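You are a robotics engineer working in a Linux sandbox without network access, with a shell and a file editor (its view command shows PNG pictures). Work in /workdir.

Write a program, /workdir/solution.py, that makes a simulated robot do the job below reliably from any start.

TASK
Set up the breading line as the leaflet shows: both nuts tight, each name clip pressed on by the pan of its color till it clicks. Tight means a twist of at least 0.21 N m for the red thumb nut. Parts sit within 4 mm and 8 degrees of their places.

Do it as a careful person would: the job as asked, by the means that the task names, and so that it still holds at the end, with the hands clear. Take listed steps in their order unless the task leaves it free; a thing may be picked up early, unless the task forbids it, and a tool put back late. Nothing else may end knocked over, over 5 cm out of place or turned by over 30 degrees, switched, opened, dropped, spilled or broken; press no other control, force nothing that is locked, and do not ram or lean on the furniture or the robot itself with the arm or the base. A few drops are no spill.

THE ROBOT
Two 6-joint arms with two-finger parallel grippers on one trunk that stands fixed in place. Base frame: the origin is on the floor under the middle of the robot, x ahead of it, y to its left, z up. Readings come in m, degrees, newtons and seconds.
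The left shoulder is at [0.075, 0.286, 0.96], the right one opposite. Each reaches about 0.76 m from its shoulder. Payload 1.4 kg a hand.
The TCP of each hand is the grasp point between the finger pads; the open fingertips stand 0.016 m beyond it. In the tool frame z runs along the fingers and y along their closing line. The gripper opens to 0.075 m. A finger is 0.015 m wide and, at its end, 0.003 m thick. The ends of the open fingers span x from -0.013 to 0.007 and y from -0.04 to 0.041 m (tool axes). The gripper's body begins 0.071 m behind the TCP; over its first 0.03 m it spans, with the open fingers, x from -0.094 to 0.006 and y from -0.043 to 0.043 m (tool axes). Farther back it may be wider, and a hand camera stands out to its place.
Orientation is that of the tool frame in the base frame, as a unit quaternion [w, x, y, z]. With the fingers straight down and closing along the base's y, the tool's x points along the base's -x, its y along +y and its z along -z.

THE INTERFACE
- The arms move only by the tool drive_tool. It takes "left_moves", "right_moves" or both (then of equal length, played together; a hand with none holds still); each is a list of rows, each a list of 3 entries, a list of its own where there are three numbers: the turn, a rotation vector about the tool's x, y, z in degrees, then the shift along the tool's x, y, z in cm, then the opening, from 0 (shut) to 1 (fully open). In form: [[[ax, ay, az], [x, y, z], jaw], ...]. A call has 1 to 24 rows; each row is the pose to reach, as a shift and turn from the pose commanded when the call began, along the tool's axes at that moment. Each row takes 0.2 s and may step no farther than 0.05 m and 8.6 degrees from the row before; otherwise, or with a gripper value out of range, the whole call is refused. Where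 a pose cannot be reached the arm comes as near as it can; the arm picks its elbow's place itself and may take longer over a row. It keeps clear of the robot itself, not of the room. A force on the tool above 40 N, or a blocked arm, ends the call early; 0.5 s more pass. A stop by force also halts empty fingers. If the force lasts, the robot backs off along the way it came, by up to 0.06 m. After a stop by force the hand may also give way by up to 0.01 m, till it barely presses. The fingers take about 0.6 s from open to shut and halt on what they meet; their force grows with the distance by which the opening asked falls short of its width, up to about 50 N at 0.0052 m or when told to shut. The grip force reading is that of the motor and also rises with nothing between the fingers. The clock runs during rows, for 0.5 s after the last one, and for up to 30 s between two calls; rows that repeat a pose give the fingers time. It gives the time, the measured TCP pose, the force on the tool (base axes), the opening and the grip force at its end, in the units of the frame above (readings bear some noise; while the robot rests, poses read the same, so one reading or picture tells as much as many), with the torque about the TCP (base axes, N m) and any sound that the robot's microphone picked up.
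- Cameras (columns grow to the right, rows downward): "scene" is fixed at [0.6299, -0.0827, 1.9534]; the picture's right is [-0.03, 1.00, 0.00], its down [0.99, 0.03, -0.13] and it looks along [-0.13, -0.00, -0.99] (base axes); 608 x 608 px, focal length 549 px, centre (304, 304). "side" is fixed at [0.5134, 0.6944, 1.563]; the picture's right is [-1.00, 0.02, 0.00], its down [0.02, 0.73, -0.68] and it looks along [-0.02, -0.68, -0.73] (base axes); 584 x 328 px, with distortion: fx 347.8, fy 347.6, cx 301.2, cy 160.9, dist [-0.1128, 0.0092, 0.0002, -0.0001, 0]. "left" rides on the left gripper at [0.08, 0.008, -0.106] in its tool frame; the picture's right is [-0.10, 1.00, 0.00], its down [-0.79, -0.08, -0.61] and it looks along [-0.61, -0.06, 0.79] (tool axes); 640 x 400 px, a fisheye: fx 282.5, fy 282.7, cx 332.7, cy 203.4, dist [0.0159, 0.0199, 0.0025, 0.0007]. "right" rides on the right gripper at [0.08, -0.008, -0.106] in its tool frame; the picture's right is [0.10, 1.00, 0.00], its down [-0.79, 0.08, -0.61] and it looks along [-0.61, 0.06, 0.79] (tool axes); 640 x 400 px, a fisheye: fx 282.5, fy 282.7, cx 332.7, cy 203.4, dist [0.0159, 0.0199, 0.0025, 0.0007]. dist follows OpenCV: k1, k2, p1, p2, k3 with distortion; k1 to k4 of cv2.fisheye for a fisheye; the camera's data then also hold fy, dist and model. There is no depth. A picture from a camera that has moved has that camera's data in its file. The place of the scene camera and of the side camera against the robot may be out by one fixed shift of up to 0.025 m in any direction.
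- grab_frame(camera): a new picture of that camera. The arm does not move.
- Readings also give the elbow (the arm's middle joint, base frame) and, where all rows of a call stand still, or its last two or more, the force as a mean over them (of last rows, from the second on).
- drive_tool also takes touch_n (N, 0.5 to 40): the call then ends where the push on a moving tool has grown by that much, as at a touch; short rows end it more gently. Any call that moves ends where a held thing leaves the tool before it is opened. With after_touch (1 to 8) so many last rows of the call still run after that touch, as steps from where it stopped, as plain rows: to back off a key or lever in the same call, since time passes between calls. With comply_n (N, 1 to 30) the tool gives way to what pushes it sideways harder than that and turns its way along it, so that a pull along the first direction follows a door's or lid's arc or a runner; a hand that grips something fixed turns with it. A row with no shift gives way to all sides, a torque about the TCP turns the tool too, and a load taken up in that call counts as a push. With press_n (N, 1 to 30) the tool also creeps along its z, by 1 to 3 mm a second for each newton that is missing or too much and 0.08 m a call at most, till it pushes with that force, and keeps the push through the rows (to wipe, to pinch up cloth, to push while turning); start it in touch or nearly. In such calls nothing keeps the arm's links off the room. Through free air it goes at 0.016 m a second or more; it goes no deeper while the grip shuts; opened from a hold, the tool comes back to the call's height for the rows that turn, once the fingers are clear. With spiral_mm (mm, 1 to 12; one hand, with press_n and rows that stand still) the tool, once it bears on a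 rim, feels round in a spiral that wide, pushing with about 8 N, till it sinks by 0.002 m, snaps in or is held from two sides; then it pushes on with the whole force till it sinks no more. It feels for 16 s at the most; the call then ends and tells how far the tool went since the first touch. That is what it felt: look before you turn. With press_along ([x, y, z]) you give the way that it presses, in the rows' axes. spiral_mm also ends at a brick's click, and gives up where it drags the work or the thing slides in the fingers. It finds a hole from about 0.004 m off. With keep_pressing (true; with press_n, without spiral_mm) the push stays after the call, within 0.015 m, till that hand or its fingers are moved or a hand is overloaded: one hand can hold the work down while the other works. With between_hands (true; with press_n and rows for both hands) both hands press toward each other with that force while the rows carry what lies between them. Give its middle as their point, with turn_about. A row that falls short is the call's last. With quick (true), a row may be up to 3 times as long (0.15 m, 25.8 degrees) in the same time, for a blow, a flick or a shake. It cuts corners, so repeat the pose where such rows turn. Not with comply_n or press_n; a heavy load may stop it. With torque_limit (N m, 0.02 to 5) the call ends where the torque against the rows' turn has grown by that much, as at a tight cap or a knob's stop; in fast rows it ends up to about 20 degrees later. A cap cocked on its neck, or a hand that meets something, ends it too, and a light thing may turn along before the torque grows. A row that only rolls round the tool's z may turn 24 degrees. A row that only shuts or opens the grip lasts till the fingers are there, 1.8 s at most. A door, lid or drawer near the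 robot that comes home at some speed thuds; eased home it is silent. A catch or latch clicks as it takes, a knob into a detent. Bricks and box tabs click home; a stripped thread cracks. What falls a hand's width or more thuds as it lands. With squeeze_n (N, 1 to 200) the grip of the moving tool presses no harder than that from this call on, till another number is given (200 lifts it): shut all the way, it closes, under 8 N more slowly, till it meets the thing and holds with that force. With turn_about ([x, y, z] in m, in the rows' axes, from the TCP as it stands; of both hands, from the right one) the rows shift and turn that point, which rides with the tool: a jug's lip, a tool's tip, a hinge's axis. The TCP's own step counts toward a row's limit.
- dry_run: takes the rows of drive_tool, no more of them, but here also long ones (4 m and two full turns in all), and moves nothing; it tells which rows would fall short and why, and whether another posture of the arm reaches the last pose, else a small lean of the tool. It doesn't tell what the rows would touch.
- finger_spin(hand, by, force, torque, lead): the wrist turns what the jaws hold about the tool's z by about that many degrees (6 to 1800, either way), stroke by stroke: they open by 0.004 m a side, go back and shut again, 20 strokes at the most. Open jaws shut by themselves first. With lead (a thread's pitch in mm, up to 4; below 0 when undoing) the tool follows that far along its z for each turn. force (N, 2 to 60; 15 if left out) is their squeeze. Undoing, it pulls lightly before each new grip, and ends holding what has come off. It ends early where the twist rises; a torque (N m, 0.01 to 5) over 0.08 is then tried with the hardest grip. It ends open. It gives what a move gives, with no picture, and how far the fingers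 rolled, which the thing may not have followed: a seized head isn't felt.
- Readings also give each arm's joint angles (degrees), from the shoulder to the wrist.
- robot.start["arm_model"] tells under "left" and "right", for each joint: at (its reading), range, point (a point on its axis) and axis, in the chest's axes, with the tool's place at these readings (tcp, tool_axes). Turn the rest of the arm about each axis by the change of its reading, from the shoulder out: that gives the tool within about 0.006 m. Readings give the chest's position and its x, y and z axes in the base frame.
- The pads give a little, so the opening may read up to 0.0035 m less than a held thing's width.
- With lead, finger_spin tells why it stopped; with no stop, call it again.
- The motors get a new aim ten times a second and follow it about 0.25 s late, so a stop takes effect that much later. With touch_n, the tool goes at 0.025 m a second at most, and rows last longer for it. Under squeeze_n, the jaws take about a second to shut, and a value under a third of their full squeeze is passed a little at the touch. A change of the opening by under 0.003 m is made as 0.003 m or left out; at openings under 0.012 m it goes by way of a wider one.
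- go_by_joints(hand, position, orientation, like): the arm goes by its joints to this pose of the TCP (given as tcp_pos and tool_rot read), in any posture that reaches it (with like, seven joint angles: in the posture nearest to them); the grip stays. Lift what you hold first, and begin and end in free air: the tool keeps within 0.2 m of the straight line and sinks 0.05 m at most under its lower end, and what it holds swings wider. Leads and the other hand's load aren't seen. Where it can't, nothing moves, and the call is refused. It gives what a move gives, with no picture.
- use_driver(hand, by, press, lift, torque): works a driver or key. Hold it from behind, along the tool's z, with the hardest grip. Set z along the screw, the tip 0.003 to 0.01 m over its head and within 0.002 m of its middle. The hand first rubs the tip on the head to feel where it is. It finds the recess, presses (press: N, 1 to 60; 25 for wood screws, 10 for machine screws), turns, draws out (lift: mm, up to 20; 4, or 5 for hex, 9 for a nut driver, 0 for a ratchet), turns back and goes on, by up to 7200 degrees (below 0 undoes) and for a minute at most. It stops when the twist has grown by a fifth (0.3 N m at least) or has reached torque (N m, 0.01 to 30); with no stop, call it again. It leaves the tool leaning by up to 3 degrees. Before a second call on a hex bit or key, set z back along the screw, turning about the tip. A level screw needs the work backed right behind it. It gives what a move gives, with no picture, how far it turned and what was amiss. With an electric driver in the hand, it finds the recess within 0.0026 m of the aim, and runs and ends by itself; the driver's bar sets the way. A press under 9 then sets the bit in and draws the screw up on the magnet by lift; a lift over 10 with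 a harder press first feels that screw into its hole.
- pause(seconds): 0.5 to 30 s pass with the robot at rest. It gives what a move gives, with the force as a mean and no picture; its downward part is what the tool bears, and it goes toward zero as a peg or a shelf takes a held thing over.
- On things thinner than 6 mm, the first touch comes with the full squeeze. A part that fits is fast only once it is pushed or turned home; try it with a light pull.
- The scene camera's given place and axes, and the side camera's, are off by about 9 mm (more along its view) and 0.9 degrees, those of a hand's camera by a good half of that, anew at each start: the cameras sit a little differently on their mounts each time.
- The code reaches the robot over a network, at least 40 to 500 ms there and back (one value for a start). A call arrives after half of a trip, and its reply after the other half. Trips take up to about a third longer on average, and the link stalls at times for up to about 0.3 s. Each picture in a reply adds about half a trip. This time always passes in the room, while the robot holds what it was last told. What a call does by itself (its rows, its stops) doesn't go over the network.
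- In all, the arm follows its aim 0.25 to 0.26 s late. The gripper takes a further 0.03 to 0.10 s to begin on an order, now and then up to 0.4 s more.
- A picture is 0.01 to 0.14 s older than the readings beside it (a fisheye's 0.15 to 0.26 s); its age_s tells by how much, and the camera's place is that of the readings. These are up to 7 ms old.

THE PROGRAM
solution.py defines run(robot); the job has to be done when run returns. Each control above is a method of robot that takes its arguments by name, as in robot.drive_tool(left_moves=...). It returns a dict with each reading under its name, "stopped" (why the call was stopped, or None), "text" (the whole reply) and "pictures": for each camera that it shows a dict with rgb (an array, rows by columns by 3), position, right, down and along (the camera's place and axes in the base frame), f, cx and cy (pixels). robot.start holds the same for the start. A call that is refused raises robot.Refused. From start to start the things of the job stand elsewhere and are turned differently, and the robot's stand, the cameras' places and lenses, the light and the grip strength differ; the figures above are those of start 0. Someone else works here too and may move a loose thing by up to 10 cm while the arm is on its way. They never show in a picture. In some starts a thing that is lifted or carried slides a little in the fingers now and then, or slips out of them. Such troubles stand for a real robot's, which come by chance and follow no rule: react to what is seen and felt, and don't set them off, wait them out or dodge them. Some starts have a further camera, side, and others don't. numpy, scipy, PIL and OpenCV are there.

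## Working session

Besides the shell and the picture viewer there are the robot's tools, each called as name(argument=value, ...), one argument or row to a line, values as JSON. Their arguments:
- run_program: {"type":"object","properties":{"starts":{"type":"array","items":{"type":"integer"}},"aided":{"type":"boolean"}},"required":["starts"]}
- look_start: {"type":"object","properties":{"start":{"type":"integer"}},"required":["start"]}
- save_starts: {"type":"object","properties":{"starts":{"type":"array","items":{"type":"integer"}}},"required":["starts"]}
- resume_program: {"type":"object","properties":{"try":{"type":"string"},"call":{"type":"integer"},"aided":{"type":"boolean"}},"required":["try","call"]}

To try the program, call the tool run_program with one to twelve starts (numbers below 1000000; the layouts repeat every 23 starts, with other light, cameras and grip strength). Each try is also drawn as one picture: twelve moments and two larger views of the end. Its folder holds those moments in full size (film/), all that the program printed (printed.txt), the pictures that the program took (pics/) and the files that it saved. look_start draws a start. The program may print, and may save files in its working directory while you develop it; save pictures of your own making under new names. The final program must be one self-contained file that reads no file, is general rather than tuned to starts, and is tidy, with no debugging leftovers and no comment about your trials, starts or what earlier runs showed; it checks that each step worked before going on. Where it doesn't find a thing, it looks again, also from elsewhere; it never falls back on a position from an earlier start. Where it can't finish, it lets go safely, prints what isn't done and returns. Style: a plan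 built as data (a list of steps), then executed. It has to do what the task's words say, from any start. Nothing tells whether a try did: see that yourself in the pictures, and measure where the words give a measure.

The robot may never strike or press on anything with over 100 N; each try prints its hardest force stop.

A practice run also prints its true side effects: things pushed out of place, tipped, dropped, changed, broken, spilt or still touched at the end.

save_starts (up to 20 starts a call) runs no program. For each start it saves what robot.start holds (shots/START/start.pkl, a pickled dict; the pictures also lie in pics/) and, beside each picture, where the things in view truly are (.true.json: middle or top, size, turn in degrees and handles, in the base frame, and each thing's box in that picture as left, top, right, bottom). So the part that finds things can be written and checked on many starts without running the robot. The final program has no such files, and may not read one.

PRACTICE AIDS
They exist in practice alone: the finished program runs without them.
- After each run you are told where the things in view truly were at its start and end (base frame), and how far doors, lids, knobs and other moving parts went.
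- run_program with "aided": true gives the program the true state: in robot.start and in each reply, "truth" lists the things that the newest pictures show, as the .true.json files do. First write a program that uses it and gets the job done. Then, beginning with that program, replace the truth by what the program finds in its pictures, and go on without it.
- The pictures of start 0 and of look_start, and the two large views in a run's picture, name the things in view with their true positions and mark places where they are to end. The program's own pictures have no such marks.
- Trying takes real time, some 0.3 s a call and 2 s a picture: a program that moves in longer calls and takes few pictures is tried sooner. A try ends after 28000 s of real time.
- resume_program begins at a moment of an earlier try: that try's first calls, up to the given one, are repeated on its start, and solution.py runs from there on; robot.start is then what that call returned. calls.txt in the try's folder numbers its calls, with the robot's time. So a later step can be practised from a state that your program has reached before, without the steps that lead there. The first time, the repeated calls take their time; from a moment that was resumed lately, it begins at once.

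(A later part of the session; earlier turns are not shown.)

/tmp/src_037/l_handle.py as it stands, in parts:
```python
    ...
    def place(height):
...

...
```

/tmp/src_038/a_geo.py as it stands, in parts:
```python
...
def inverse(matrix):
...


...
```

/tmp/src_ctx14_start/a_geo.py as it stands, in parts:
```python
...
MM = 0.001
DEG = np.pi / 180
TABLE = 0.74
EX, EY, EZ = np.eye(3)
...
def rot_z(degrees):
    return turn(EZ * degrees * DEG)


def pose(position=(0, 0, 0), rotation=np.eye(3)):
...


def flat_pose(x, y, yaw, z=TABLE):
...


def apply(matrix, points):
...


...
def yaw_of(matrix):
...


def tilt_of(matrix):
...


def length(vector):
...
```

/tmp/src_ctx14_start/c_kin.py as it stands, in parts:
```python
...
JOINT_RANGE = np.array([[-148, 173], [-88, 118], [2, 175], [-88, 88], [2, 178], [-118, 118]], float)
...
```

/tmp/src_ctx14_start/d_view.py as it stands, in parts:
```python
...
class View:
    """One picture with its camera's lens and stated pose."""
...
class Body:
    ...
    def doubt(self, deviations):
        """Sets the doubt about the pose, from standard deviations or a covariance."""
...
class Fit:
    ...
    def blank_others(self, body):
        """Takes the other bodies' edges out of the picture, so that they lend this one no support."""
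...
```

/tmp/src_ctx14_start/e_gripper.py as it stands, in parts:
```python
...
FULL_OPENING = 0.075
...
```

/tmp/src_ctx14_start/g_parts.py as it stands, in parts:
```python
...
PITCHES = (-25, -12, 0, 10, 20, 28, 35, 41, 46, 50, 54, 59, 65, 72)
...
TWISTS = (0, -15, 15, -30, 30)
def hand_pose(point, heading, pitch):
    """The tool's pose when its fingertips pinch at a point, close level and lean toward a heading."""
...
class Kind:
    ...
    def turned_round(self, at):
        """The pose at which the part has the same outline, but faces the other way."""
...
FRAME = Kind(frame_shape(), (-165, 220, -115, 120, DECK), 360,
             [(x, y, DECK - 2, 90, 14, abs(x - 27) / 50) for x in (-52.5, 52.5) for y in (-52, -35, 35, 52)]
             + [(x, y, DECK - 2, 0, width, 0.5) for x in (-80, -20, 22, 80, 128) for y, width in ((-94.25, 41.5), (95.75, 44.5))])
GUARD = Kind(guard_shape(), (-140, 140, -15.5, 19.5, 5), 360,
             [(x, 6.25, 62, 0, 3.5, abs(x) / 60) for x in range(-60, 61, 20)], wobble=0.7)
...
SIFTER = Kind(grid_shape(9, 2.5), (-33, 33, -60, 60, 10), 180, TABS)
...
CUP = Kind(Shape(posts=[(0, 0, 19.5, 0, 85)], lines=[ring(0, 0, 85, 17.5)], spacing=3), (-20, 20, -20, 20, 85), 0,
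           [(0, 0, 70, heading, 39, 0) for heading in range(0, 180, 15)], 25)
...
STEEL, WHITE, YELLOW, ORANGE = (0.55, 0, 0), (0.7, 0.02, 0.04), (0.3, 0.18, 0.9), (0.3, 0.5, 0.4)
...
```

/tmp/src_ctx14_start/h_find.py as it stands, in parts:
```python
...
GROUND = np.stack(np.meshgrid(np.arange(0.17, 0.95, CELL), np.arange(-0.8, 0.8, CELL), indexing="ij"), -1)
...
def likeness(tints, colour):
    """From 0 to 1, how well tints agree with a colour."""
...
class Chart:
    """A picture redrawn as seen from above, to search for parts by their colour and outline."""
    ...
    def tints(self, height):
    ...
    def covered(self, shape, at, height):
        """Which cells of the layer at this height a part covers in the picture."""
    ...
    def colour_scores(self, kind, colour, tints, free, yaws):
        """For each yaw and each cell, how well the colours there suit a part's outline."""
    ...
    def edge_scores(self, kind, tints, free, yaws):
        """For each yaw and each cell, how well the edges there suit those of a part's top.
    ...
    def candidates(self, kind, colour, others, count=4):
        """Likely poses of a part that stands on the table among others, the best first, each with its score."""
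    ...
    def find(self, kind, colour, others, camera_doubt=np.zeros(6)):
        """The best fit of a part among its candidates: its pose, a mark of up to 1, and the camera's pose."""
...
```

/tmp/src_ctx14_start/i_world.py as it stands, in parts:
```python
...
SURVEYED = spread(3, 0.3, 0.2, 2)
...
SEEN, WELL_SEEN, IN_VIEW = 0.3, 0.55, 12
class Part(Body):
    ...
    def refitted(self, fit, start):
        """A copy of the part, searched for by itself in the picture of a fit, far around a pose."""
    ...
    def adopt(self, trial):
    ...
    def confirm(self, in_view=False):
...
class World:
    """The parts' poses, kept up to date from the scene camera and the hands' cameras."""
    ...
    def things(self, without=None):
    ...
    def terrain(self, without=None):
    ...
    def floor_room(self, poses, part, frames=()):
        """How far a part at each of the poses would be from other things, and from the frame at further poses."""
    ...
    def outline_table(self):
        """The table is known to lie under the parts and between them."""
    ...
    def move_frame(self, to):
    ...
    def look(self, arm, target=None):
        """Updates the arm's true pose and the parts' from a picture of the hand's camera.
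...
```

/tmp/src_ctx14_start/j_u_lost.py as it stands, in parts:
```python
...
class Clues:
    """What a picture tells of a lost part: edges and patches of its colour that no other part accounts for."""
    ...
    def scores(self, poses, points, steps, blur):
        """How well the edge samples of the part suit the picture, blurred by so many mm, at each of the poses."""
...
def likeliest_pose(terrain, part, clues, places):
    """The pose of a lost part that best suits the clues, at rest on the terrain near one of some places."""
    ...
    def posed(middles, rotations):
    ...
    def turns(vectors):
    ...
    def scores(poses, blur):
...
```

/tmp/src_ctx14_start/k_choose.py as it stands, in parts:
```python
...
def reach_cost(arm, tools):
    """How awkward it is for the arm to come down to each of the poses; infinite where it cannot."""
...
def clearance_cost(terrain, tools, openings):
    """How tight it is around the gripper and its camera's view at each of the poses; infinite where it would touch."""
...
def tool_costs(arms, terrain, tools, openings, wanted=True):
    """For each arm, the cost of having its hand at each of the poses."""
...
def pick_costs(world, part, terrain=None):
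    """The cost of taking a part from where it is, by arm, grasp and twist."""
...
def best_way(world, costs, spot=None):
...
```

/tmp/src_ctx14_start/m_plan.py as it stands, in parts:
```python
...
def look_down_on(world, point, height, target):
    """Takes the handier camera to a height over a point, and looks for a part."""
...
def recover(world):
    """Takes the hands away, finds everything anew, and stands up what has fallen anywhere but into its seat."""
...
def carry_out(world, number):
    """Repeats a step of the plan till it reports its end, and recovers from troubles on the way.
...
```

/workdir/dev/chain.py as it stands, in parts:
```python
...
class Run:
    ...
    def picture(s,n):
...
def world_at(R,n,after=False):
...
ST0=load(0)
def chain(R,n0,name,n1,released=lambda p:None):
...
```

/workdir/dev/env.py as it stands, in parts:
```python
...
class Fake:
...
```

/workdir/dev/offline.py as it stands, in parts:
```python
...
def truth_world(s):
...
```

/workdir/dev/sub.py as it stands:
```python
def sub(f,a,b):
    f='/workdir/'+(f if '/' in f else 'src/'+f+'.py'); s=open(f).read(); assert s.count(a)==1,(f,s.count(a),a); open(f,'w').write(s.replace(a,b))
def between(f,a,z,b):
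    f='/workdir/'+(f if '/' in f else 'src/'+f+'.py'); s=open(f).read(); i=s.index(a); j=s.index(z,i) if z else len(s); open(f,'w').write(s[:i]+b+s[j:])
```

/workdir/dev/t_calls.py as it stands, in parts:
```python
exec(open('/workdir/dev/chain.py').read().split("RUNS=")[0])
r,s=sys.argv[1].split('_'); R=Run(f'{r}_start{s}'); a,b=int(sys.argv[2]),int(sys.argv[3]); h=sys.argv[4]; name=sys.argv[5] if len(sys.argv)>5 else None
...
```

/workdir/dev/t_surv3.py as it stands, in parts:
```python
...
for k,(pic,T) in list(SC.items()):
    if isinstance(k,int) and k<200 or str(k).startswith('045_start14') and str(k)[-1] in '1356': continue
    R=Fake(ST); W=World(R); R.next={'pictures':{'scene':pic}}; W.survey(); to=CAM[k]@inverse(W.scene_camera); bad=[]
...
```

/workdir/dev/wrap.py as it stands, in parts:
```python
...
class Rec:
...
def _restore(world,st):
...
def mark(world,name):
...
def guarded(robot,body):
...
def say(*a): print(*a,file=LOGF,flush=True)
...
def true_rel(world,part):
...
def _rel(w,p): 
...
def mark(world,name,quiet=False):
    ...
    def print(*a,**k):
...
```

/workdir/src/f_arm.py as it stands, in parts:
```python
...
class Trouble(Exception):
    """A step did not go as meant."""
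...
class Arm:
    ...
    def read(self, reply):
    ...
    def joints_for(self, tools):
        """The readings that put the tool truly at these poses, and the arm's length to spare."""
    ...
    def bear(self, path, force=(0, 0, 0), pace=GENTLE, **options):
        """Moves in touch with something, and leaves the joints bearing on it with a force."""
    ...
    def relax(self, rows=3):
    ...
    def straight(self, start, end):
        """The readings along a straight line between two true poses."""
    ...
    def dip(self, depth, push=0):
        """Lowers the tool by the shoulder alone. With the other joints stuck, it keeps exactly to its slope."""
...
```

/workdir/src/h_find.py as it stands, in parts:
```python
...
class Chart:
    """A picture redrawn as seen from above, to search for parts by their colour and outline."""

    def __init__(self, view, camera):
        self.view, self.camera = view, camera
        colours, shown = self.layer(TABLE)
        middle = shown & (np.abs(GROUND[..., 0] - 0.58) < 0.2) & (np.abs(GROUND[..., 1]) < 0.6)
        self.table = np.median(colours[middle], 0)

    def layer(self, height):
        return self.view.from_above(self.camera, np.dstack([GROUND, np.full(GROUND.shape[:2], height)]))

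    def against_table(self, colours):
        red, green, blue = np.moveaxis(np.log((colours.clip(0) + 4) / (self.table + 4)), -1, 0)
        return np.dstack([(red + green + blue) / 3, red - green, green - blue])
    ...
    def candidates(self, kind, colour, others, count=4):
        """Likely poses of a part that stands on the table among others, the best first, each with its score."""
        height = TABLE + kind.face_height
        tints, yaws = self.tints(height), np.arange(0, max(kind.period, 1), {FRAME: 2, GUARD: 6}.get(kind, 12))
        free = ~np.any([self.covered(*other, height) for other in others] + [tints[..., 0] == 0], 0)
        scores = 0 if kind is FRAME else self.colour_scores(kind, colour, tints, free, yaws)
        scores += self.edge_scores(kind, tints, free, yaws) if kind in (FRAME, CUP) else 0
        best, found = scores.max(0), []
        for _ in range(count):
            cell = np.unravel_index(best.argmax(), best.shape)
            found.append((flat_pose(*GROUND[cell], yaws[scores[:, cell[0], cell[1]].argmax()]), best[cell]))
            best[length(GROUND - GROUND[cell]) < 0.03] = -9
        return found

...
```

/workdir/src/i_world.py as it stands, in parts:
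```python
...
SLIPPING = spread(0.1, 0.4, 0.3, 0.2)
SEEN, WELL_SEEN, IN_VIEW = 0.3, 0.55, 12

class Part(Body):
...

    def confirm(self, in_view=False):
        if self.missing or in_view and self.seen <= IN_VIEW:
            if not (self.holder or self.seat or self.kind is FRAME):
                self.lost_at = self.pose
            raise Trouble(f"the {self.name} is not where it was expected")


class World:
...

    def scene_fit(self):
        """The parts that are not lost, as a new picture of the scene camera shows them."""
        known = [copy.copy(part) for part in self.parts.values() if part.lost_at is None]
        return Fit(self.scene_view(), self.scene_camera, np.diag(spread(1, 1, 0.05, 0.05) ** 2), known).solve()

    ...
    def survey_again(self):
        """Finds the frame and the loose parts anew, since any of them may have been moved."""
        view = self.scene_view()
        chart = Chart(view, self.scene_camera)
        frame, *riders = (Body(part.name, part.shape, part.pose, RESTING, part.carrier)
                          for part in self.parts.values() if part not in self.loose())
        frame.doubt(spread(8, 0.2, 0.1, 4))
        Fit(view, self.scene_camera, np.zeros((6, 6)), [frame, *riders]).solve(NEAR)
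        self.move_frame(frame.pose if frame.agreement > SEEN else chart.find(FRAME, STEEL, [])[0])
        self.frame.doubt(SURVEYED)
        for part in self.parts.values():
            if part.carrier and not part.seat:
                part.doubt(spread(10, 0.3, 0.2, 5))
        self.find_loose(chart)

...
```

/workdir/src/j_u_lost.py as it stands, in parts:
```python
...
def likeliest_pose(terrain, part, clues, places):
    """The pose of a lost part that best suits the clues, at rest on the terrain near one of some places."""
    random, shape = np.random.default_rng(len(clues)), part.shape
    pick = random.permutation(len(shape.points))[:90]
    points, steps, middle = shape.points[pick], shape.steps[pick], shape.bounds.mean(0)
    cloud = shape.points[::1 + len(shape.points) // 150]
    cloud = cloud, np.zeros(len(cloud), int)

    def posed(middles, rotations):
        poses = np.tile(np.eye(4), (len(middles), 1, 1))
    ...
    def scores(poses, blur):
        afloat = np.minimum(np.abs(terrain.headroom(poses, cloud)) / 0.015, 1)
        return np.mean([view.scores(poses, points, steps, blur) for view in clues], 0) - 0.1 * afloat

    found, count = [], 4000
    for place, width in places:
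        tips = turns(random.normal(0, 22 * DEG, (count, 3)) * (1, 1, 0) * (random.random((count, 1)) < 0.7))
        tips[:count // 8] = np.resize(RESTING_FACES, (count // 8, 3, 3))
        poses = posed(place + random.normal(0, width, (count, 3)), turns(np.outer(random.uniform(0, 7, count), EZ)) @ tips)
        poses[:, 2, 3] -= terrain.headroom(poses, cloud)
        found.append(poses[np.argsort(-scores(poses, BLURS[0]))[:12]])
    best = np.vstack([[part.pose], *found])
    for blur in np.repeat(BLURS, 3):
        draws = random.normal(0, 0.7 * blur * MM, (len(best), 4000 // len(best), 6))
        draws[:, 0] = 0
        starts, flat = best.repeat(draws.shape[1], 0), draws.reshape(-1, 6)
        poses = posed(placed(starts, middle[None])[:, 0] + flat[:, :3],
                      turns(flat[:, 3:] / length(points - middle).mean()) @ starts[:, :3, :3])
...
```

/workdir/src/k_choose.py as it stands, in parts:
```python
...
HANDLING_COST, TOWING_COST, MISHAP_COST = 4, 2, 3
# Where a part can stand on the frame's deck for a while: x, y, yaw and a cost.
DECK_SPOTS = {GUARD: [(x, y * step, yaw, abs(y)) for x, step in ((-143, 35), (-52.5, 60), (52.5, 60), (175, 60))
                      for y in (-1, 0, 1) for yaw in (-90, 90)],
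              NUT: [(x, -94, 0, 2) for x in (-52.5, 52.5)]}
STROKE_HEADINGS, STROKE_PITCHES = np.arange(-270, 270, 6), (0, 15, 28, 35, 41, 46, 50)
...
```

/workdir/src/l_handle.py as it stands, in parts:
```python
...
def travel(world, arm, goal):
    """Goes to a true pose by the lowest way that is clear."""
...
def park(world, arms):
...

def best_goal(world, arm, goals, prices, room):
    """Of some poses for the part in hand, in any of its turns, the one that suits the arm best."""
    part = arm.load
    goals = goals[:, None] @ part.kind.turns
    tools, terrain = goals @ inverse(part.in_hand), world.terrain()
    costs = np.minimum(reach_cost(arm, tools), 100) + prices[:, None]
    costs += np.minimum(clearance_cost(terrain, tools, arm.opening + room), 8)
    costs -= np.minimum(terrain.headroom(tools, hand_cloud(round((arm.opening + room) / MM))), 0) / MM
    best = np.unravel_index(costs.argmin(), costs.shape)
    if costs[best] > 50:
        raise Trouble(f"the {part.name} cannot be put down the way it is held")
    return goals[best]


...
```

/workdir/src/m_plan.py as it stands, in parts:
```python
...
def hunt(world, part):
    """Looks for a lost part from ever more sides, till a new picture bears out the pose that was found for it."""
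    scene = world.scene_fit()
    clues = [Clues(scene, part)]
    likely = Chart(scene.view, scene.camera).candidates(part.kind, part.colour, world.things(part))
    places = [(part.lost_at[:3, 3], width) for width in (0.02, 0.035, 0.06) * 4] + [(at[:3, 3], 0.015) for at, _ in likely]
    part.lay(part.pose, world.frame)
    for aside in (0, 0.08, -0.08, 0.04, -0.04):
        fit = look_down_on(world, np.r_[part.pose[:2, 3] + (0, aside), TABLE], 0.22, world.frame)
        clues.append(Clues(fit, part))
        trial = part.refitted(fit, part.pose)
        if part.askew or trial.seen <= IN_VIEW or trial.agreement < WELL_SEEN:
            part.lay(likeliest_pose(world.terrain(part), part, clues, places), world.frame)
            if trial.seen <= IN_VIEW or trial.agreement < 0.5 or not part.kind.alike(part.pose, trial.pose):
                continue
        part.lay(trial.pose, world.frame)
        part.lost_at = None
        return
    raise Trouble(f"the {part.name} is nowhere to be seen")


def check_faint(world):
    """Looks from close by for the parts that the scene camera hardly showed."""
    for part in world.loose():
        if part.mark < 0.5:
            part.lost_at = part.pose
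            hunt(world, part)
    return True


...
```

View /workdir/v/a.png

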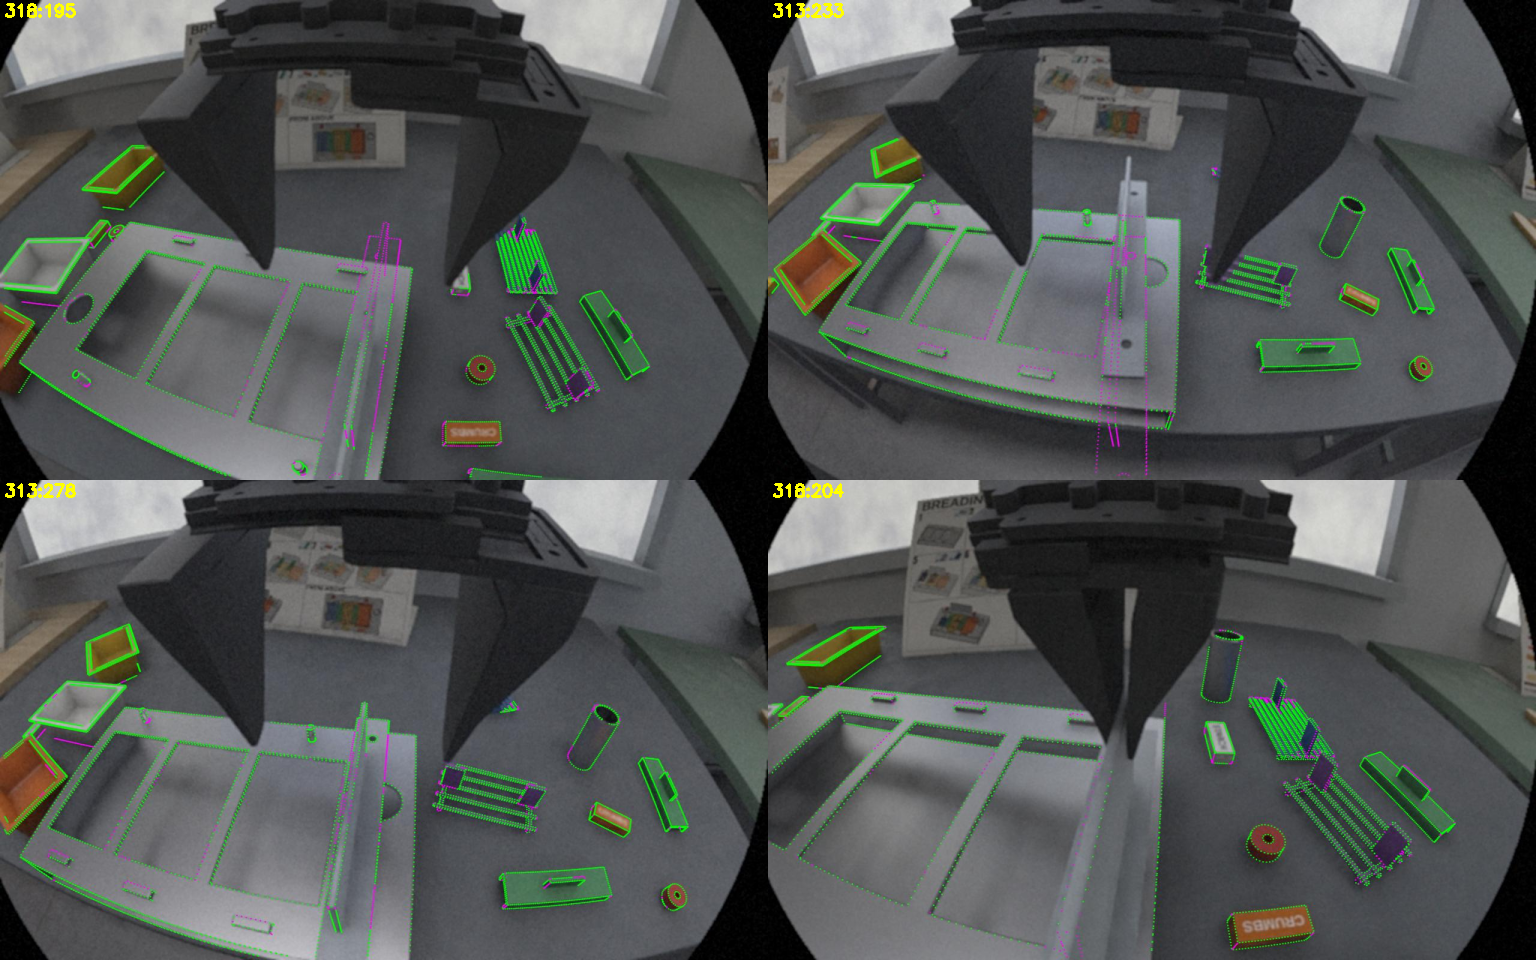

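```bash
cd /workdir && export OMP_NUM_THREADS=1 OPENBLAS_NUM_THREADS=1 && cat dev/mk.py && python - <<'E'
exec(open('/workdir/dev/sub.py').read())
between('m_plan','def look_down_on','def hunt','''def look_down_on(world, point, height, target, along=0):
    """Takes the handier camera to a height over a point, and looks for a part, as nearly along a heading as it can."""
    ways = np.array(list(itertools.product((0, 10, 20, 35), (-0.02, -0.05, -0.08, -0.12), range(-100, 101, 20))))
    views = np.array([hand_pose(point + rot_z(heading) @ (ahead, 0, height), heading, pitch) for pitch, ahead, heading in ways])
    pitch, ahead, heading = ways.T
    costs = pitch / 3 + np.abs(ahead + 0.055) / 0.03 + 12 * np.sin((heading - along) * DEG) ** 2
    way = best_way(world, (costs + [reach_cost(arm, views) for arm in world.arms])[..., None])
    park(world, [arm for arm in world.arms if arm is not way.arm])
    way.arm.jaw = FULL_OPENING
    travel(world, way.arm, views[way.grasp])
    return world.look(way.arm, target)


def check_guard(world):
    """Looks across the guard from close by, to tell which way it faces and where along its length it lies."""
    guard = world.parts["guard"]
    fit = look_down_on(world, guard.pose[:3, 3], 0.17, guard, yaw_of(guard.pose) + 90)
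    fit.blank_others(guard)
    starts = [at @ pose(EX * shift * MM) for at in (guard.pose, GUARD.turned_round(guard.pose)) for shift in range(-60, 61, 15)]
    guard.adopt(max((guard.refitted(fit, start) for start in starts), key=lambda trial: trial.matched))
    guard.confirm(in_view=True)
    return True


''')
E
cat > dev/x4.py <<'E'
def body(world):
    g=world.parts['guard']; FOCUS[0]=g; p0=g.pose; arms=world.arms
    for k,(h,al) in enumerate(((.17,90),(.17,90),(.13,90),(.13,90),(.17,55),(.17,125))):
        g.pose=p0; g.doubt(SURVEYED)
        _rc=reach_cost
        globals()['reach_cost']=lambda arm,t:_rc(arm,t)+(30 if k<4 and arm is arms[k%2] else 0)
        fit=look_down_on(world,g.pose[:3,3],h,g,yaw_of(g.pose)+al); globals()['reach_cost']=_rc
        fit.blank_others(g); out=[]
        for at in (p0,GUARD.turned_round(p0)):
            t=max((g.refitted(fit,at@pose(EX*s*MM)) for s in range(-60,61,15)),key=lambda t:t.matched); r=inverse(world.frame.pose)@t.pose
            out.append('%.0f %.0f %.0f m%.0f a%.2f'%(*r[:2,3]/MM,yaw_of(r),t.matched,t.agreement))
        print(k,' | '.join(out)); say(out,true_rel(world,g))
    print(true_rel(world,g))
def run(robot): guarded(robot,body)
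E
python dev/mk.py dev/x4.py 050_start318 m195
```

```text
# usage: mk.py script [try mark]
import sys,glob,pickle,base64,zlib
src=''.join(open(f).read() for f in sorted(glob.glob('/workdir/src/*.py')))
extra=''
if len(sys.argv)>2:
    d=glob.glob(f'/workdir/runs/{sys.argv[2]}*')[0]; S,L=pickle.load(open(d+'/states.pkl','rb')); n,st=S[sys.argv[3]] if not sys.argv[3].isdigit() else [(l[0],l[3]) for l in L if l[0]==int(sys.argv[3])][0]
    extra=f"CALL0={n}\nRESUME={base64.b64encode(zlib.compress(st))!r}\n"; print('resume',d.split('/')[-1],'call',n)
open('/workdir/solution.py','w').write(src+'\n'+extra+open('/workdir/dev/wrap.py').read()+open(sys.argv[1]).read())
compile(open('/workdir/solution.py').read(),'s','exec')
resume 050_start318 call 195
```

resume_program(
  try="050_start318",
  call=195,
  aided=true,
)

```text
start 318: the program ran to its end; ended at 668 s after 24 calls; force stops 0; side effects: none; picture: runs/051_start318/film.png
truly, at the start (base frame, m): breading frame middle [0.573, 0.119, 0.778], turned 100.0 degrees; white breading pan middle [0.448, 0.442, 0.765], turned 7.0 degrees; yellow breading pan middle [0.699, 0.451, 0.765], turned -94.0 degrees; orange breading pan middle [0.316, 0.442, 0.765], turned -5.0 degrees; sifting grid middle [0.576, -0.238, 0.761], turned 90.0 degrees; draining grid middle [0.429, -0.241, 0.761], turned -73.0 degrees; drip bridge middle [0.456, -0.341, 0.755], turned 105.0 degrees; drip bridge middle [0.283, -0.193, 0.755], turned -11.0 degrees; fork cup middle [0.65, -0.163, 0.782], turned -19.0 degrees; splash guard middle [0.33, 0.179, 0.777], turned -90.0 degrees; starch name clip middle [0.285, 0.083, 0.747], turned -90.0 degrees; egg name clip middle [0.267, 0.272, 0.747], turned 71.0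 degrees; crumbs name clip middle [0.381, -0.053, 0.747], turned 94.0 degrees; red thumb nut middle [0.387, 0.308, 0.748], turned 147.0 degrees; red thumb nut middle [0.41, -0.153, 0.748], turned 71.0 degrees
truly, at the end (base frame, m): breading frame middle [0.404, 0.127, 0.778], turned 84.0 degrees; white breading pan middle [0.448, 0.442, 0.765], turned 7.0 degrees; yellow breading pan middle [0.699, 0.451, 0.765], turned -94.0 degrees; orange breading pan middle [0.316, 0.442, 0.765], turned -5.0 degrees; sifting grid middle [0.576, -0.238, 0.761], turned 90.0 degrees; draining grid middle [0.429, -0.241, 0.761], turned -73.0 degrees; drip bridge middle [0.456, -0.341, 0.755], turned 105.0 degrees; drip bridge middle [0.283, -0.193, 0.755], turned -11.0 degrees; fork cup middle [0.65, -0.163, 0.782], turned -19.0 degrees; splash guard middle [0.325, -0.031, 0.835], turned 176.0 degrees; starch name clip middle [0.54, -0.142, 0.747], turned 179.0 degrees; egg name clip middle [0.559, 0.431, 0.747], turned 0.0 degrees; crumbs name clip middle [0.344, -0.14, 0.747], turned 89.0 degrees; red thumb nut middle [0.561, 0.379, 0.748], turned -168.0 degrees; red thumb nut middle [0.41, -0.153, 0.748], turned 71.0 degrees
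197 0 -146 66 -92 m72 a0.41 | -135 65 92 m109 a0.62
202 1 -141 81 -88 m82 a0.32 | -136 65 92 m185 a0.73
207 2 -139 65 -88 m75 a0.43 | -135 65 92 m122 a0.60
212 3 -140 65 -88 m100 a0.38 | -136 65 92 m187 a0.72
217 4 -147 68 -93 m67 a0.38 | -135 65 92 m115 a0.64
219 5 -151 66 -91 m68 a0.48 | -135 66 92 m86 a0.69
219 TRUE(-138 64 z58 yaw92 tilt0)
```

```bash
cd /workdir && export OMP_NUM_THREADS=1 OPENBLAS_NUM_THREADS=1 && python - <<'E'
exec(open('/workdir/dev/sub.py').read())
sub('m_plan','''range(-60, 61, 15)]
    guard.adopt(max((guard.refitted(fit, start) for start in starts), key=lambda trial: trial.matched))
    guard.confirm(in_view=True)
''','''range(-105, 106, 15)]
    guard.adopt(max((guard.refitted(fit, start) for start in starts), key=lambda trial: trial.matched))
    guard.confirm(in_view=True, least=FAIRLY_SEEN)
''')
sub('i_world','''SEEN, WELL_SEEN, IN_VIEW = 0.3, 0.55, 12''','''SEEN, FAIRLY_SEEN, WELL_SEEN, IN_VIEW = 0.3, 0.43, 0.55, 12''')
sub('i_world','''    def confirm(self, in_view=False):
        if self.missing or in_view and self.seen <= IN_VIEW:
''','''    def confirm(self, in_view=False, least=SEEN):
        if self.agreement < least if self.seen > IN_VIEW else in_view:
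''')
sub('k_choose','''# Where a part can stand on the frame's deck for a while: x, y, yaw and a cost.
DECK_SPOTS = {GUARD: [(x, y * step, yaw, abs(y)) for x, step in ((-143, 35), (-52.5, 60), (52.5, 60), (175, 60))
                      for y in (-1, 0, 1) for yaw in (-90, 90)],
''','''# Where a part can stand on the frame's deck for a while: x, y, yaw and a cost, which is high near an edge.
DECK_SPOTS = {GUARD: [(x, y * step, yaw, cost + 2.5 * abs(y)) for y in (-1, 0, 1) for yaw in (-90, 90)
                      for x, step, cost in ((-143, 35, 8), (-52.5, 60, 2.5), (52.5, 60, 2), (175, 60, 6))],
''')
E
cat > dev/t_x.py <<'E'
exec(open('/workdir/dev/chain.py').read().split("RUNS=")[0])
R=Run('050_start303')
np.set_printoptions(suppress=True,precision=3,linewidth=220)
W=World(Fake(ST0)); _restore(W,pickle.loads(R.S['h192'][1])); g=W.parts['guard']; print(W.table)
v=View(R.picture(192)); ch=Chart(v,W.scene_camera); oth=W.things(g)
kind=GUARD; height=TABLE+kind.face_height; tints=ch.tints(height); yaws=np.arange(0,360,6)
free=~np.any([ch.covered(*o,height) for o in oth]+[tints[...,0]==0],0)
c=ch.colour_scores(kind,STEEL,tints,free,yaws); e=ch.edge_scores(kind,tints,free,yaws)
near=length(GROUND-(0.597,0.273))<.03
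for n,s in (('c',c),('e',e),('c+e',c+e)):
    b=s.max(0); k=np.unravel_index(b.argmax(),b.shape); print(n,'true',b[near].max(),'else',b[length(GROUND-(0.597,0.273))>.15].max(),'best',GROUND[k],yaws[s[:,k[0],k[1]].argmax()])
im=np.hstack([likeness(tints,STEEL)*free,free,c.max(0)*2,e.max(0)*2]); cv2.imwrite('/workdir/v/b.png',(im[::-1,::-1].clip(0,1)*255).astype('u1'))
E
python dev/t_x.py
```

```text
[[ 0.361 -0.496]
 [ 0.855  0.468]]
c true 0.24196768 else 0.33075318 best [0.323 0.067] 270
e true 0.4194149 else 0.3602719 best [0.608 0.265] 0
c+e true 0.66054446 else 0.5794852 best [0.611 0.268] 180
```

```bash
cd /workdir && export OMP_NUM_THREADS=1 OPENBLAS_NUM_THREADS=1 && python - <<'E'
exec(open('/workdir/dev/sub.py').read())
sub('h_find','''    """A picture redrawn as seen from above, to search for parts by their colour and outline."""

    def __init__(self, view, camera):
        self.view, self.camera = view, camera
''','''    """A picture redrawn as seen from above, to search for parts by their colour and outline.
    None is sought nearer to the robot than front."""

    def __init__(self, view, camera, front=0):
        self.view, self.camera, self.front = view, camera, front
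''')
sub('h_find','''if kind in (FRAME, CUP) else 0
        best, found = scores.max(0), []
''','''if kind in (FRAME, GUARD, CUP) else 0
        best, found = np.where(GROUND[..., 0] > self.front, scores.max(0), -9), []
''')
sub('i_world','''        chart = Chart(view, self.scene_camera)
        frame, *riders''','''        chart = self.chart(view)
        frame, *riders''')
sub('i_world','''    def scene_fit(self):''','''    def chart(self, view):
        return Chart(view, self.scene_camera, self.table[0, 0] - 0.015)

    def scene_fit(self):''')
sub('m_plan','''Chart(scene.view, scene.camera).candidates(''','''world.chart(scene.view).candidates(''')
sub('j_u_lost','''        poses = posed(place + random.normal(0, width, (count, 3)), turns(np.outer(random.uniform(0, 7, count), EZ)) @ tips)
''','''        yaws = yaw_of(place) * DEG + random.normal(0, random.choice((0.15, 5), count))
        poses = posed(place[:3, 3] + random.normal(0, width, (count, 3)), turns(np.outer(yaws, EZ)) @ tips)
''')
sub('j_u_lost','''at rest on the terrain near one of some places."""''','''at rest on the terrain near one of some poses."""''')
sub('m_plan','''    places = [(part.lost_at[:3, 3], width) for width in (0.02, 0.035, 0.06) * 4] + [(at[:3, 3], 0.015) for at, _ in likely]
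''','''    places = [(part.lost_at, width) for width in (0.02, 0.035, 0.06) * 4] + [(at, 0.015) for at, _ in likely]
''')
E
cat > dev/t_x.py <<'E'
exec(open('/workdir/dev/chain.py').read().split("RUNS=")[0])
R=Run('050_start303')
np.set_printoptions(suppress=True,precision=3,linewidth=220)
W=World(Fake(ST0)); _restore(W,pickle.loads(R.S['h192'][1])); g=W.parts['guard']
v=View(R.picture(192)); ch=W.chart(v); oth=W.things(g)
for at,s in ch.candidates(GUARD,STEEL,oth,4): print(at[:3,3],yaw_of(at),s)
f=ch.find(GUARD,STEEL,oth); print(f[0][:3,3],yaw_of(f[0]),f[1])
W.robot.next={'pictures':{'scene':R.picture(193)}}; sc=W.scene_fit(); clues=[Clues(sc,g)]
W2=world_at(R,178); W2.parts['guard'].lost_at=g.lost_at; W2.robot.next={'pictures':{'left':R.picture(178)}}; clues.append(Clues(W2.look(W2.arms[0],W2.frame),W2.parts['guard']))
at=likeliest_pose(W.terrain(g),g,clues,[(g.lost_at,w) for w in (0.02,0.035,0.06)*4]); print(at[:3,3],yaw_of(at),tilt_of(at))
E
python dev/t_x.py; timeout 520 python dev/t_surv3.py | tr '\n' ';' | cut -c1-3000
```

```text
[0.611 0.268 0.74 ] 180.0 0.66054446
[0.647 0.268 0.74 ] 180.0 0.4996174
[0.689 0.265 0.74 ] 0.0 0.4772641
[0.725 0.265 0.74 ] 0.0 0.46690094
[0.61  0.258 0.74 ] 3.207864984237745 0.7769010210342593
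[0.603 0.262 0.745] -178.11181330638894 6.405723006284502
200 [('orange pan', 347, 56, 0.16), ('guard', 176, 74, 0.39), ('nut 2', 19, 0, 0.19), ('crumbs clip', 428, 37, 0.47)];201 [('orange pan', 39, 89, 0.26), ('guard', 200, 69, 0.47), ('nut 2', 739, 0, 0.0)];202 [];203 [('starch clip', 137, 62, 0.53)];204 [];205 [('orange pan', 40, 87, 0.43)];206 [];207 [];208 [];209 [];210 [('nut 2', 318, 0, 0.2)];211 [('egg clip', 0, 4, 0.46), ('starch clip', 129, 14, 0.52)];212 [('egg clip', 33, 83, 0.3)];213 [];214 [];215 [];216 [('bridge 2', 41, 54, 0.26), ('egg clip', 21, 0, 0.49)];217 [('nut 2', 491, 0, 0.0), ('crumbs clip', 29, 0, 0.38)];218 [('egg clip', 474, 44, 0.26)];219 [('crumbs clip', 22, 1, 0.49)];220 [('egg clip', 23, 26, 0.36)];221 [('orange pan', 34, 0, 0.48), ('nut 2', 225, 0, 0.29)];222 [];223 [];224 [('nut 2', 0, 0, 0.24)];225 [('guard', 159, 74, 0.42), ('egg clip', 10, 35, 0.46), ('starch clip', 30, 83, 0.44)];226 [('egg clip', 20, 5, 0.52)];227 [];228 [('orange pan', 34, 86, 0.43)];229 [('egg clip', 3, 12, 0.52)];230 [('egg clip', 22, 86, 0.37), ('crumbs clip', 19, 1, 0.4), ('starch clip', 230, 40, 0.42)];
```

```bash
cd /workdir && export OMP_NUM_THREADS=1 OPENBLAS_NUM_THREADS=1 && sed -i 's/if isinstance(k,int) and k<200 or/if isinstance(k,int) or/' dev/t_surv3.py && (timeout 560 python dev/t_surv3.py > /tmp/surv.txt &  timeout 500 python dev/smoke.py 4 19 2>&1 | cut -c1-260 | tail -30; wait); tr '\n' ';' < /tmp/surv.txt | cut -c1-2500
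```

```text
look again for faint parts True 0 0 0
see which way the splash guard faces True 8 2 0
   draining grid right 6 False;   egg clip left 5 False;   crumbs clip right 5 False;   starch clip left 8 False;   guard left 11 False;tow [0.45 0.03] [0.44 0.02]
bring the frame within reach True 262 86 24
   guard left 3 True;set the splash guard on its studs True 315 103 25
   nut 1 left 1 True;   nut 2 right 2 True;set the thumb nuts on the studs True 418 136 31
tighten the thumb nuts True 1354 408 34
   white pan left 1 True;   orange pan left 1 True;   yellow pan left 12 False;   yellow pan left 1 True;hang the pans in the frame True 1548 471 52
   draining grid right 0 True;   sifting grid right 6 True;lay the grids in their pans True 1653 504 53
   bridge 2 right 0 True;   bridge 1 right 10 False;   bridge 1 right 1 True;set the drip bridges over the joints True 1782 547 60
   crumbs clip right 0 True;   egg clip left 1 True;   starch clip right 1 True;press the name clips on True 1953 603 62
   cup right 0 True;stand the fork cup in its hole True 1993 615 62
check the whole line True 2017 621 63
look again for faint parts True 0 0 0
see which way the splash guard faces True 10 3 0
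   nut 1 left 6 False;   crumbs clip right 6 False;   starch clip right 6 False;   guard left 9 False;tow [0.41 0.11] [0.41 0.11]
bring the frame within reach True 218 71 31
   guard left 2 True;set the splash guard on its studs True 325 109 32
   nut 2 right 0 True;   nut 1 left 0 True;set the thumb nuts on the studs True 432 143 33
tighten the thumb nuts True 1628 530 37
   orange pan left 0 True;   white pan left 1 True;   yellow pan left 7 False;   yellow pan left 1 True;hang the pans in the frame True 1800 586 49
   sifting grid right 0 True;   draining grid right 3 True;lay the grids in their pans True 1896 616 50
   bridge 1 right 1 True;   bridge 2 left 2 True;set the drip bridges over the joints True 1997 648 51
   starch clip right 1 True;   crumbs clip left 1 True;   egg clip left 2 True;press the name clips on True 2178 706 54
   cup right 7 False;   cup left 0 True;stand the fork cup in its hole True 2290 739 58
check the whole line True 2302 742 58
042_start117 [];042_start120 [];042_start121 [];042_start123 [];042_start124 [];042_start126 [];042_start127 [];042_start128 [];042_start130 [];042_start131 [];042_start133 [];042_start134 [];044_start140 [];044_start141 [];044_start142 [];044_start143 [];044_start145 [];044_start146 [];045_start147 [];045_start148 [];
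```

```bash
cd /workdir && export OMP_NUM_THREADS=1 OPENBLAS_NUM_THREADS=1 && cat > dev/t_x.py <<'E'
exec(open('/workdir/dev/offline.py').read())
np.set_printoptions(suppress=True,precision=3,linewidth=220)
for s in (1,24,47,208,231):
    try: W=truth_world(s)
    except Exception as e: print(s,'none'); continue
    p=W.parts['sifting grid']; print(s,p.pose[:2,3],yaw_of(p.pose), 'frame',W.frame.pose[:2,3],yaw_of(W.frame.pose))
W=truth_world(1); W.outline_table(); p=W.parts['sifting grid']
for n,q in W.parts.items(): print(n,q.pose[:2,3],round(yaw_of(q.pose)))
print('leaflet',W.leaflet[:2,3],yaw_of(W.leaflet))
for arm in W.arms:
    tools=p.pose@SIFTER.approaches; j,sp=arm.joints_for(tools); room=np.minimum(j-JOINT_RANGE[:,0],JOINT_RANGE[:,1]-j).min(-1)
    ok=room>2; sp=np.where(ok,sp,-9)
    for k in np.argsort(-sp.ravel())[:5]:
        g,t=np.unravel_index(k,sp.shape); print(arm.hand,'hold',g//28,'flip',g//14%2,'pitch',PITCHES[g%14],'tw',TWISTS[t],'spare %.1f'%(sp[g,t]/MM),j[g,t].round(),clearance_cost(W.terrain(),tools[g,t][None],0.02))
E
python dev/t_x.py; ls shots/1/pics 2>/dev/null || ls shots/1
```

```text
1 [ 0.804 -0.425] -23.0 frame [ 0.602 -0.177] -91.0
24 [ 0.804 -0.425] -23.0 frame [ 0.602 -0.177] -91.0
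47 none
208 [ 0.804 -0.425] -23.0 frame [ 0.602 -0.177] -91.0
231 [ 0.804 -0.425] -23.0 frame [ 0.602 -0.177] -91.0
frame [ 0.602 -0.177] -91
white pan [0.579 0.123] 6
yellow pan [0.766 0.255] 29
orange pan [0.432 0.171] -1
guard [ 0.443 -0.149] -92
sifting grid [ 0.804 -0.425] -23
draining grid [ 0.595 -0.55 ] 169
bridge 1 [ 0.435 -0.434] 86
bridge 2 [ 0.42 -0.58] 13
nut 1 [0.473 0.034] 137
nut 2 [ 0.437 -0.346] 158
egg clip [ 0.369 -0.072] 103
crumbs clip [ 0.366 -0.276] 25
starch clip [ 0.366 -0.165] -83
cup [ 0.495 -0.629] -169
leaflet [ 0.816 -0.088] -101.16317251408371
left hold 3 flip 0 pitch 72 tw -15 spare -266.6 [43. 95. 14. -1. 94.  1.] [inf]
left hold 3 flip 0 pitch 72 tw -30 spare -269.7 [40. 95. 14. -0. 78. -4.] [inf]
left hold 3 flip 0 pitch 72 tw 0 spare -276.2 [ 45.  95.  14.   1. 111.   7.] [inf]
left hold 3 flip 0 pitch 65 tw -15 spare -280.9 [42. 93. 14.  8. 94.  2.] [inf]
left hold 3 flip 0 pitch 65 tw -30 spare -283.8 [40. 93. 14.  9. 78. -6.] [inf]
right hold 1 flip 0 pitch 72 tw 15 spare 9.5 [-14.  87.  36. -15.  84.  -2.] [inf]
right hold 1 flip 0 pitch 72 tw 0 spare 7.2 [-10.  88.  33. -13. 102.   4.] [inf]
right hold 1 flip 0 pitch 72 tw 30 spare -1.6 [-18.  97.  14.  -1.  66.  -8.] [inf]
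right hold 1 flip 0 pitch 65 tw 15 spare -3.8 [-14.  94.  14.   7.  84.  -3.] [inf]
right hold 1 flip 0 pitch 65 tw 0 spare -5.9 [-11.  94.  14.   7. 101.   5.] [inf]
000_left.json
000_left.png
000_left.true.json
000_right.json
000_right.png
000_right.true.json
000_scene.json
000_scene.png
000_scene.true.json
000_side.json
000_side.png
000_side.true.json
```

look_start(
  start=1,
)

```text
time_s: 0.0
left_tcp_pos: [0.305, 0.3804, 0.9706]
left_tool_rot: [-0.013, -0.005, 1.0, 0.004]
left_ft_force: [0.7, -1.1, -0.3]
left_torque: [0.04, 0.01, 0.02]
left_opening: 0.0749
left_grasp_force: 0.1
left_joint angles: [-15.2, 7.3, 0.0, 99.2, 74.8, 90.8, -14.6]
left_elbow: [0.112, 0.3141, 1.222]
right_tcp_pos: [0.2949, -0.3202, 1.0011]
right_tool_rot: [0.0, -0.009, 1.0, 0.004]
right_ft_force: [-0.4, 0.4, 0.2]
right_torque: [0.01, 0.0, 0.0]
right_opening: 0.0749
right_grasp_force: 0.1
right_joint angles: [-4.2, 1.7, 0.0, 98.0, 80.2, 89.5, -5.2]
right_elbow: [0.088, -0.3019, 1.224]
chest position: [-0.0, 0.0001, 0.96]
chest axes: [[1.0, -0.0004, 0.0], [0.0004, 1.0, 0.0], [0.0, 0.0, 1.0]]
pictures: runs/052_start1/pics/000_scene.png, runs/052_start1/pics/000_right.png, runs/052_start1/pics/000_left.png, runs/052_start1/pics/000_side.png
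```

View /workdir/runs/052_start1/pics/000_scene.png

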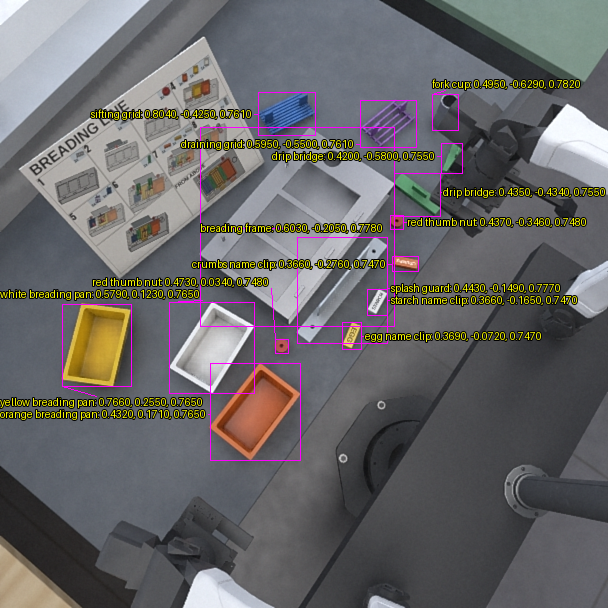

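```bash
cd /workdir && export OMP_NUM_THREADS=1 OPENBLAS_NUM_THREADS=1 && python - <<'E'
exec(open('/workdir/dev/sub.py').read())
sub('l_handle','''def best_goal(world, arm, goals, prices, room):''','''def draw_nearer(world, part):
    """Draws a part that is beyond grasp some way nearer under the shut fingertips, if they can get onto it.
    The hand lies on its side for that, which keeps its camera off the table."""
    spots = apply(part.pose, 0.7 * part.kind.footprint[::2] + EZ * (part.kind.face_height + 0.009))
    ways = list(itertools.product(range(-60, 61, 15), range(45, 66, 5), (-90, 90)))
    tools = np.array([[hand_pose(spot, heading, pitch) @ pose(-0.007 * EZ, rot_z(roll)) for heading, pitch, roll in ways]
                      for spot in spots])
    shifts = np.array([pose(rot_z(heading) @ EX * -0.06) for heading, _, _ in ways])
    costs = tool_costs(world.arms, world.terrain(), tools, 0, world.floor_room(shifts @ part.pose, part) > 0.003)
    way = best_way(world, costs + length(spots - part.pose[:3, 3])[:, None] / 0.01)
    if np.isfinite(way.cost):
        arm, shift = way.arm, shifts[way.twist]
        reach_for(world, arm, part, inverse(part.pose) @ tools[way.grasp, way.twist], 0)
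        arm.dip(0.008, push=3)
        arm.bear(arm.straight(arm.tool, shift @ arm.tool)[1:], -3 * EZ)
        arm.relax()
        part.pose = shift @ part.pose


def best_goal(world, arm, goals, prices, room):''')
sub('m_plan','''        part.lost_at = part.pose
        raise Trouble(f"the {part.name} cannot be reached")''','''        draw_nearer(world, part)
        part.lost_at = part.pose
        raise Trouble(f"the {part.name} was out of reach")''')
E
cat > dev/t_x.py <<'E'
exec(open('/workdir/dev/offline.py').read())
np.set_printoptions(suppress=True,precision=3,linewidth=220)
for towed_ in (0,1):
    W=truth_world(1); W.outline_table(); p=W.parts['sifting grid']
    if towed_: W.move_frame(flat_pose(.43,-.18,-90))
    def reach_for(w,arm,part,g,o):
        t=part.pose@g; j,sp=arm.joints_for(t); print(arm.hand,'tip',apply(g,(0,0,.016)),j.round(),sp,tool_costs([arm],w.terrain(),t[None],0),reach_cost(arm,t)); raise Trouble
    t0=time.time()
    try: draw_nearer(W,p); print('none')
    except Trouble: print(time.time()-t0)
E
python dev/t_x.py
cat > dev/x4.py <<'E'
def body(world):
    if 'RESUME' not in globals(): carry_out(world,0)
    p=world.parts['sifting grid']; FOCUS[0]=p; mark(world,'d'); print(_rel(world,p))
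    draw_nearer(world,p); print('drawn',true_rel(world,p)); say(_rel(world,p)); p.lost_at=p.pose
    recover(world); say(_rel(world,p)); print('pick cost %.1f'%pick_costs(world,p).min(),true_rel(world,p))
def run(robot): guarded(robot,body)
E
python dev/mk.py dev/x4.py
```

```text
none
right tip [-0.012 -0.007  0.019] [ -8.  84.  48. -17.  82. -94.] 0.02298222373704728 [[0.901]] 0.9009778367119416
0.40134525299072266
```

```bash
cd /workdir && sed -i "s/if 'RESUME' not in globals(): carry_out(world,0)/if 'RESUME' not in globals(): [carry_out(world,k) for k in range(4)]/" dev/x4.py && python dev/mk.py dev/x4.py
```

```text
(no output)
```

run_program(
  starts=[323],
  aided=true,
)

```text
start 323: the program ran to its end; ended at 468 s after 163 calls; force stops 0; side effects: none; picture: runs/053_start323/film.png
truly, at the start (base frame, m): breading frame middle [0.603, -0.205, 0.778], turned -91.0 degrees; white breading pan middle [0.579, 0.123, 0.765], turned 6.0 degrees; yellow breading pan middle [0.766, 0.255, 0.765], turned 29.0 degrees; orange breading pan middle [0.432, 0.171, 0.765], turned -1.0 degrees; sifting grid middle [0.804, -0.425, 0.761], turned -23.0 degrees; draining grid middle [0.595, -0.55, 0.761], turned 169.0 degrees; drip bridge middle [0.435, -0.434, 0.755], turned 86.0 degrees; drip bridge middle [0.42, -0.58, 0.755], turned 13.0 degrees; fork cup middle [0.495, -0.629, 0.782], turned -169.0 degrees; splash guard middle [0.443, -0.149, 0.777], turned -92.0 degrees; starch name clip middle [0.366, -0.165, 0.747], turned -83.0 degrees; egg name clip middle [0.369, -0.072, 0.747], turned 103.0 degrees; crumbs name clip middle [0.366, -0.276, 0.747], turned 25.0 degrees; red thumb nut middle [0.473, 0.034, 0.748], turned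 137.0 degrees; red thumb nut middle [0.437, -0.346, 0.748], turned 158.0 degrees
truly, at the end (base frame, m): breading frame middle [0.442, -0.203, 0.778], turned -89.0 degrees; white breading pan middle [0.579, 0.123, 0.765], turned 6.0 degrees; yellow breading pan middle [0.766, 0.255, 0.765], turned 29.0 degrees; orange breading pan middle [0.432, 0.171, 0.765], turned -1.0 degrees; sifting grid middle [0.804, -0.425, 0.761], turned -23.0 degrees; draining grid middle [0.595, -0.55, 0.761], turned 169.0 degrees; drip bridge middle [0.435, -0.434, 0.755], turned 86.0 degrees; drip bridge middle [0.42, -0.58, 0.755], turned 13.0 degrees; fork cup middle [0.495, -0.629, 0.782], turned -169.0 degrees; splash guard middle [0.466, -0.337, 0.835], turned -174.0 degrees; starch name clip middle [0.352, -0.606, 0.747], turned 91.0 degrees; egg name clip middle [0.142, -0.069, 0.056], turned 73.0 degrees; crumbs name clip middle [0.354, -0.499, 0.747], turned -88.0 degrees; red thumb nut middle [0.473, 0.034, 0.748], turned 137.0 degrees; red thumb nut middle [0.494, -0.513, 0.748], turned 113.0 degrees; breading line leaflet middle [0.9, -0.102, 0.873], turned -100.0 degrees
157 sifting grid (252.5 360.4 z0.8 yaw-113.2 tilt0.5) 0.00/0 TRU
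163 Traceback (most recent call last):
  File "solution.py", line 2330, in guarded
    try: body(world)
         ~~~~^^^^^^^
  File "solution.py", line 2406, in body
    draw_nearer(world,p); print('drawn',true_rel(world,p)); say(_rel(world,p)); p.lost_at=p.pose
    ~~~~~~~~~~~^^^^^^^^^
  File "solution.py", line 1725, in draw_nearer
    reach_for(world, arm, part, inverse(part.pose) @ tools[way.grasp, way.twist], 0)
    ~~~~~~~~~^^^^^^^^^^^^^^^^^^^^^^^^^^^^^^^^^^^^^^^^^^^^^^^^^^^^^^^^^^^^^^^^^^^^^^^
  File "solution.py", line 1677, in reach_for
    hover_over(world, arm, part, before, opening)
    ~~~~~~~~~~^^^^^^^^^^^^^^^^^^^^^^^^^^^^^^^^^^^
  File "solution.py", line 1668, in hover_over
    arm.settle(raised(part.pose @ grasp, height + 0.006), SNUG * 1.5)
    ~~~~~~~~~~^^^^^^^^^^^^^^^^^^^^^^^^^^^^^^^^^^^^^^^^^^^^^^^^^^^^^^^
  File "solution.py", line 766, in settle
    raise Trouble(f"something is in the way of the {self.hand} hand")
<run_path>.Trouble: something is in the way of the right hand
```

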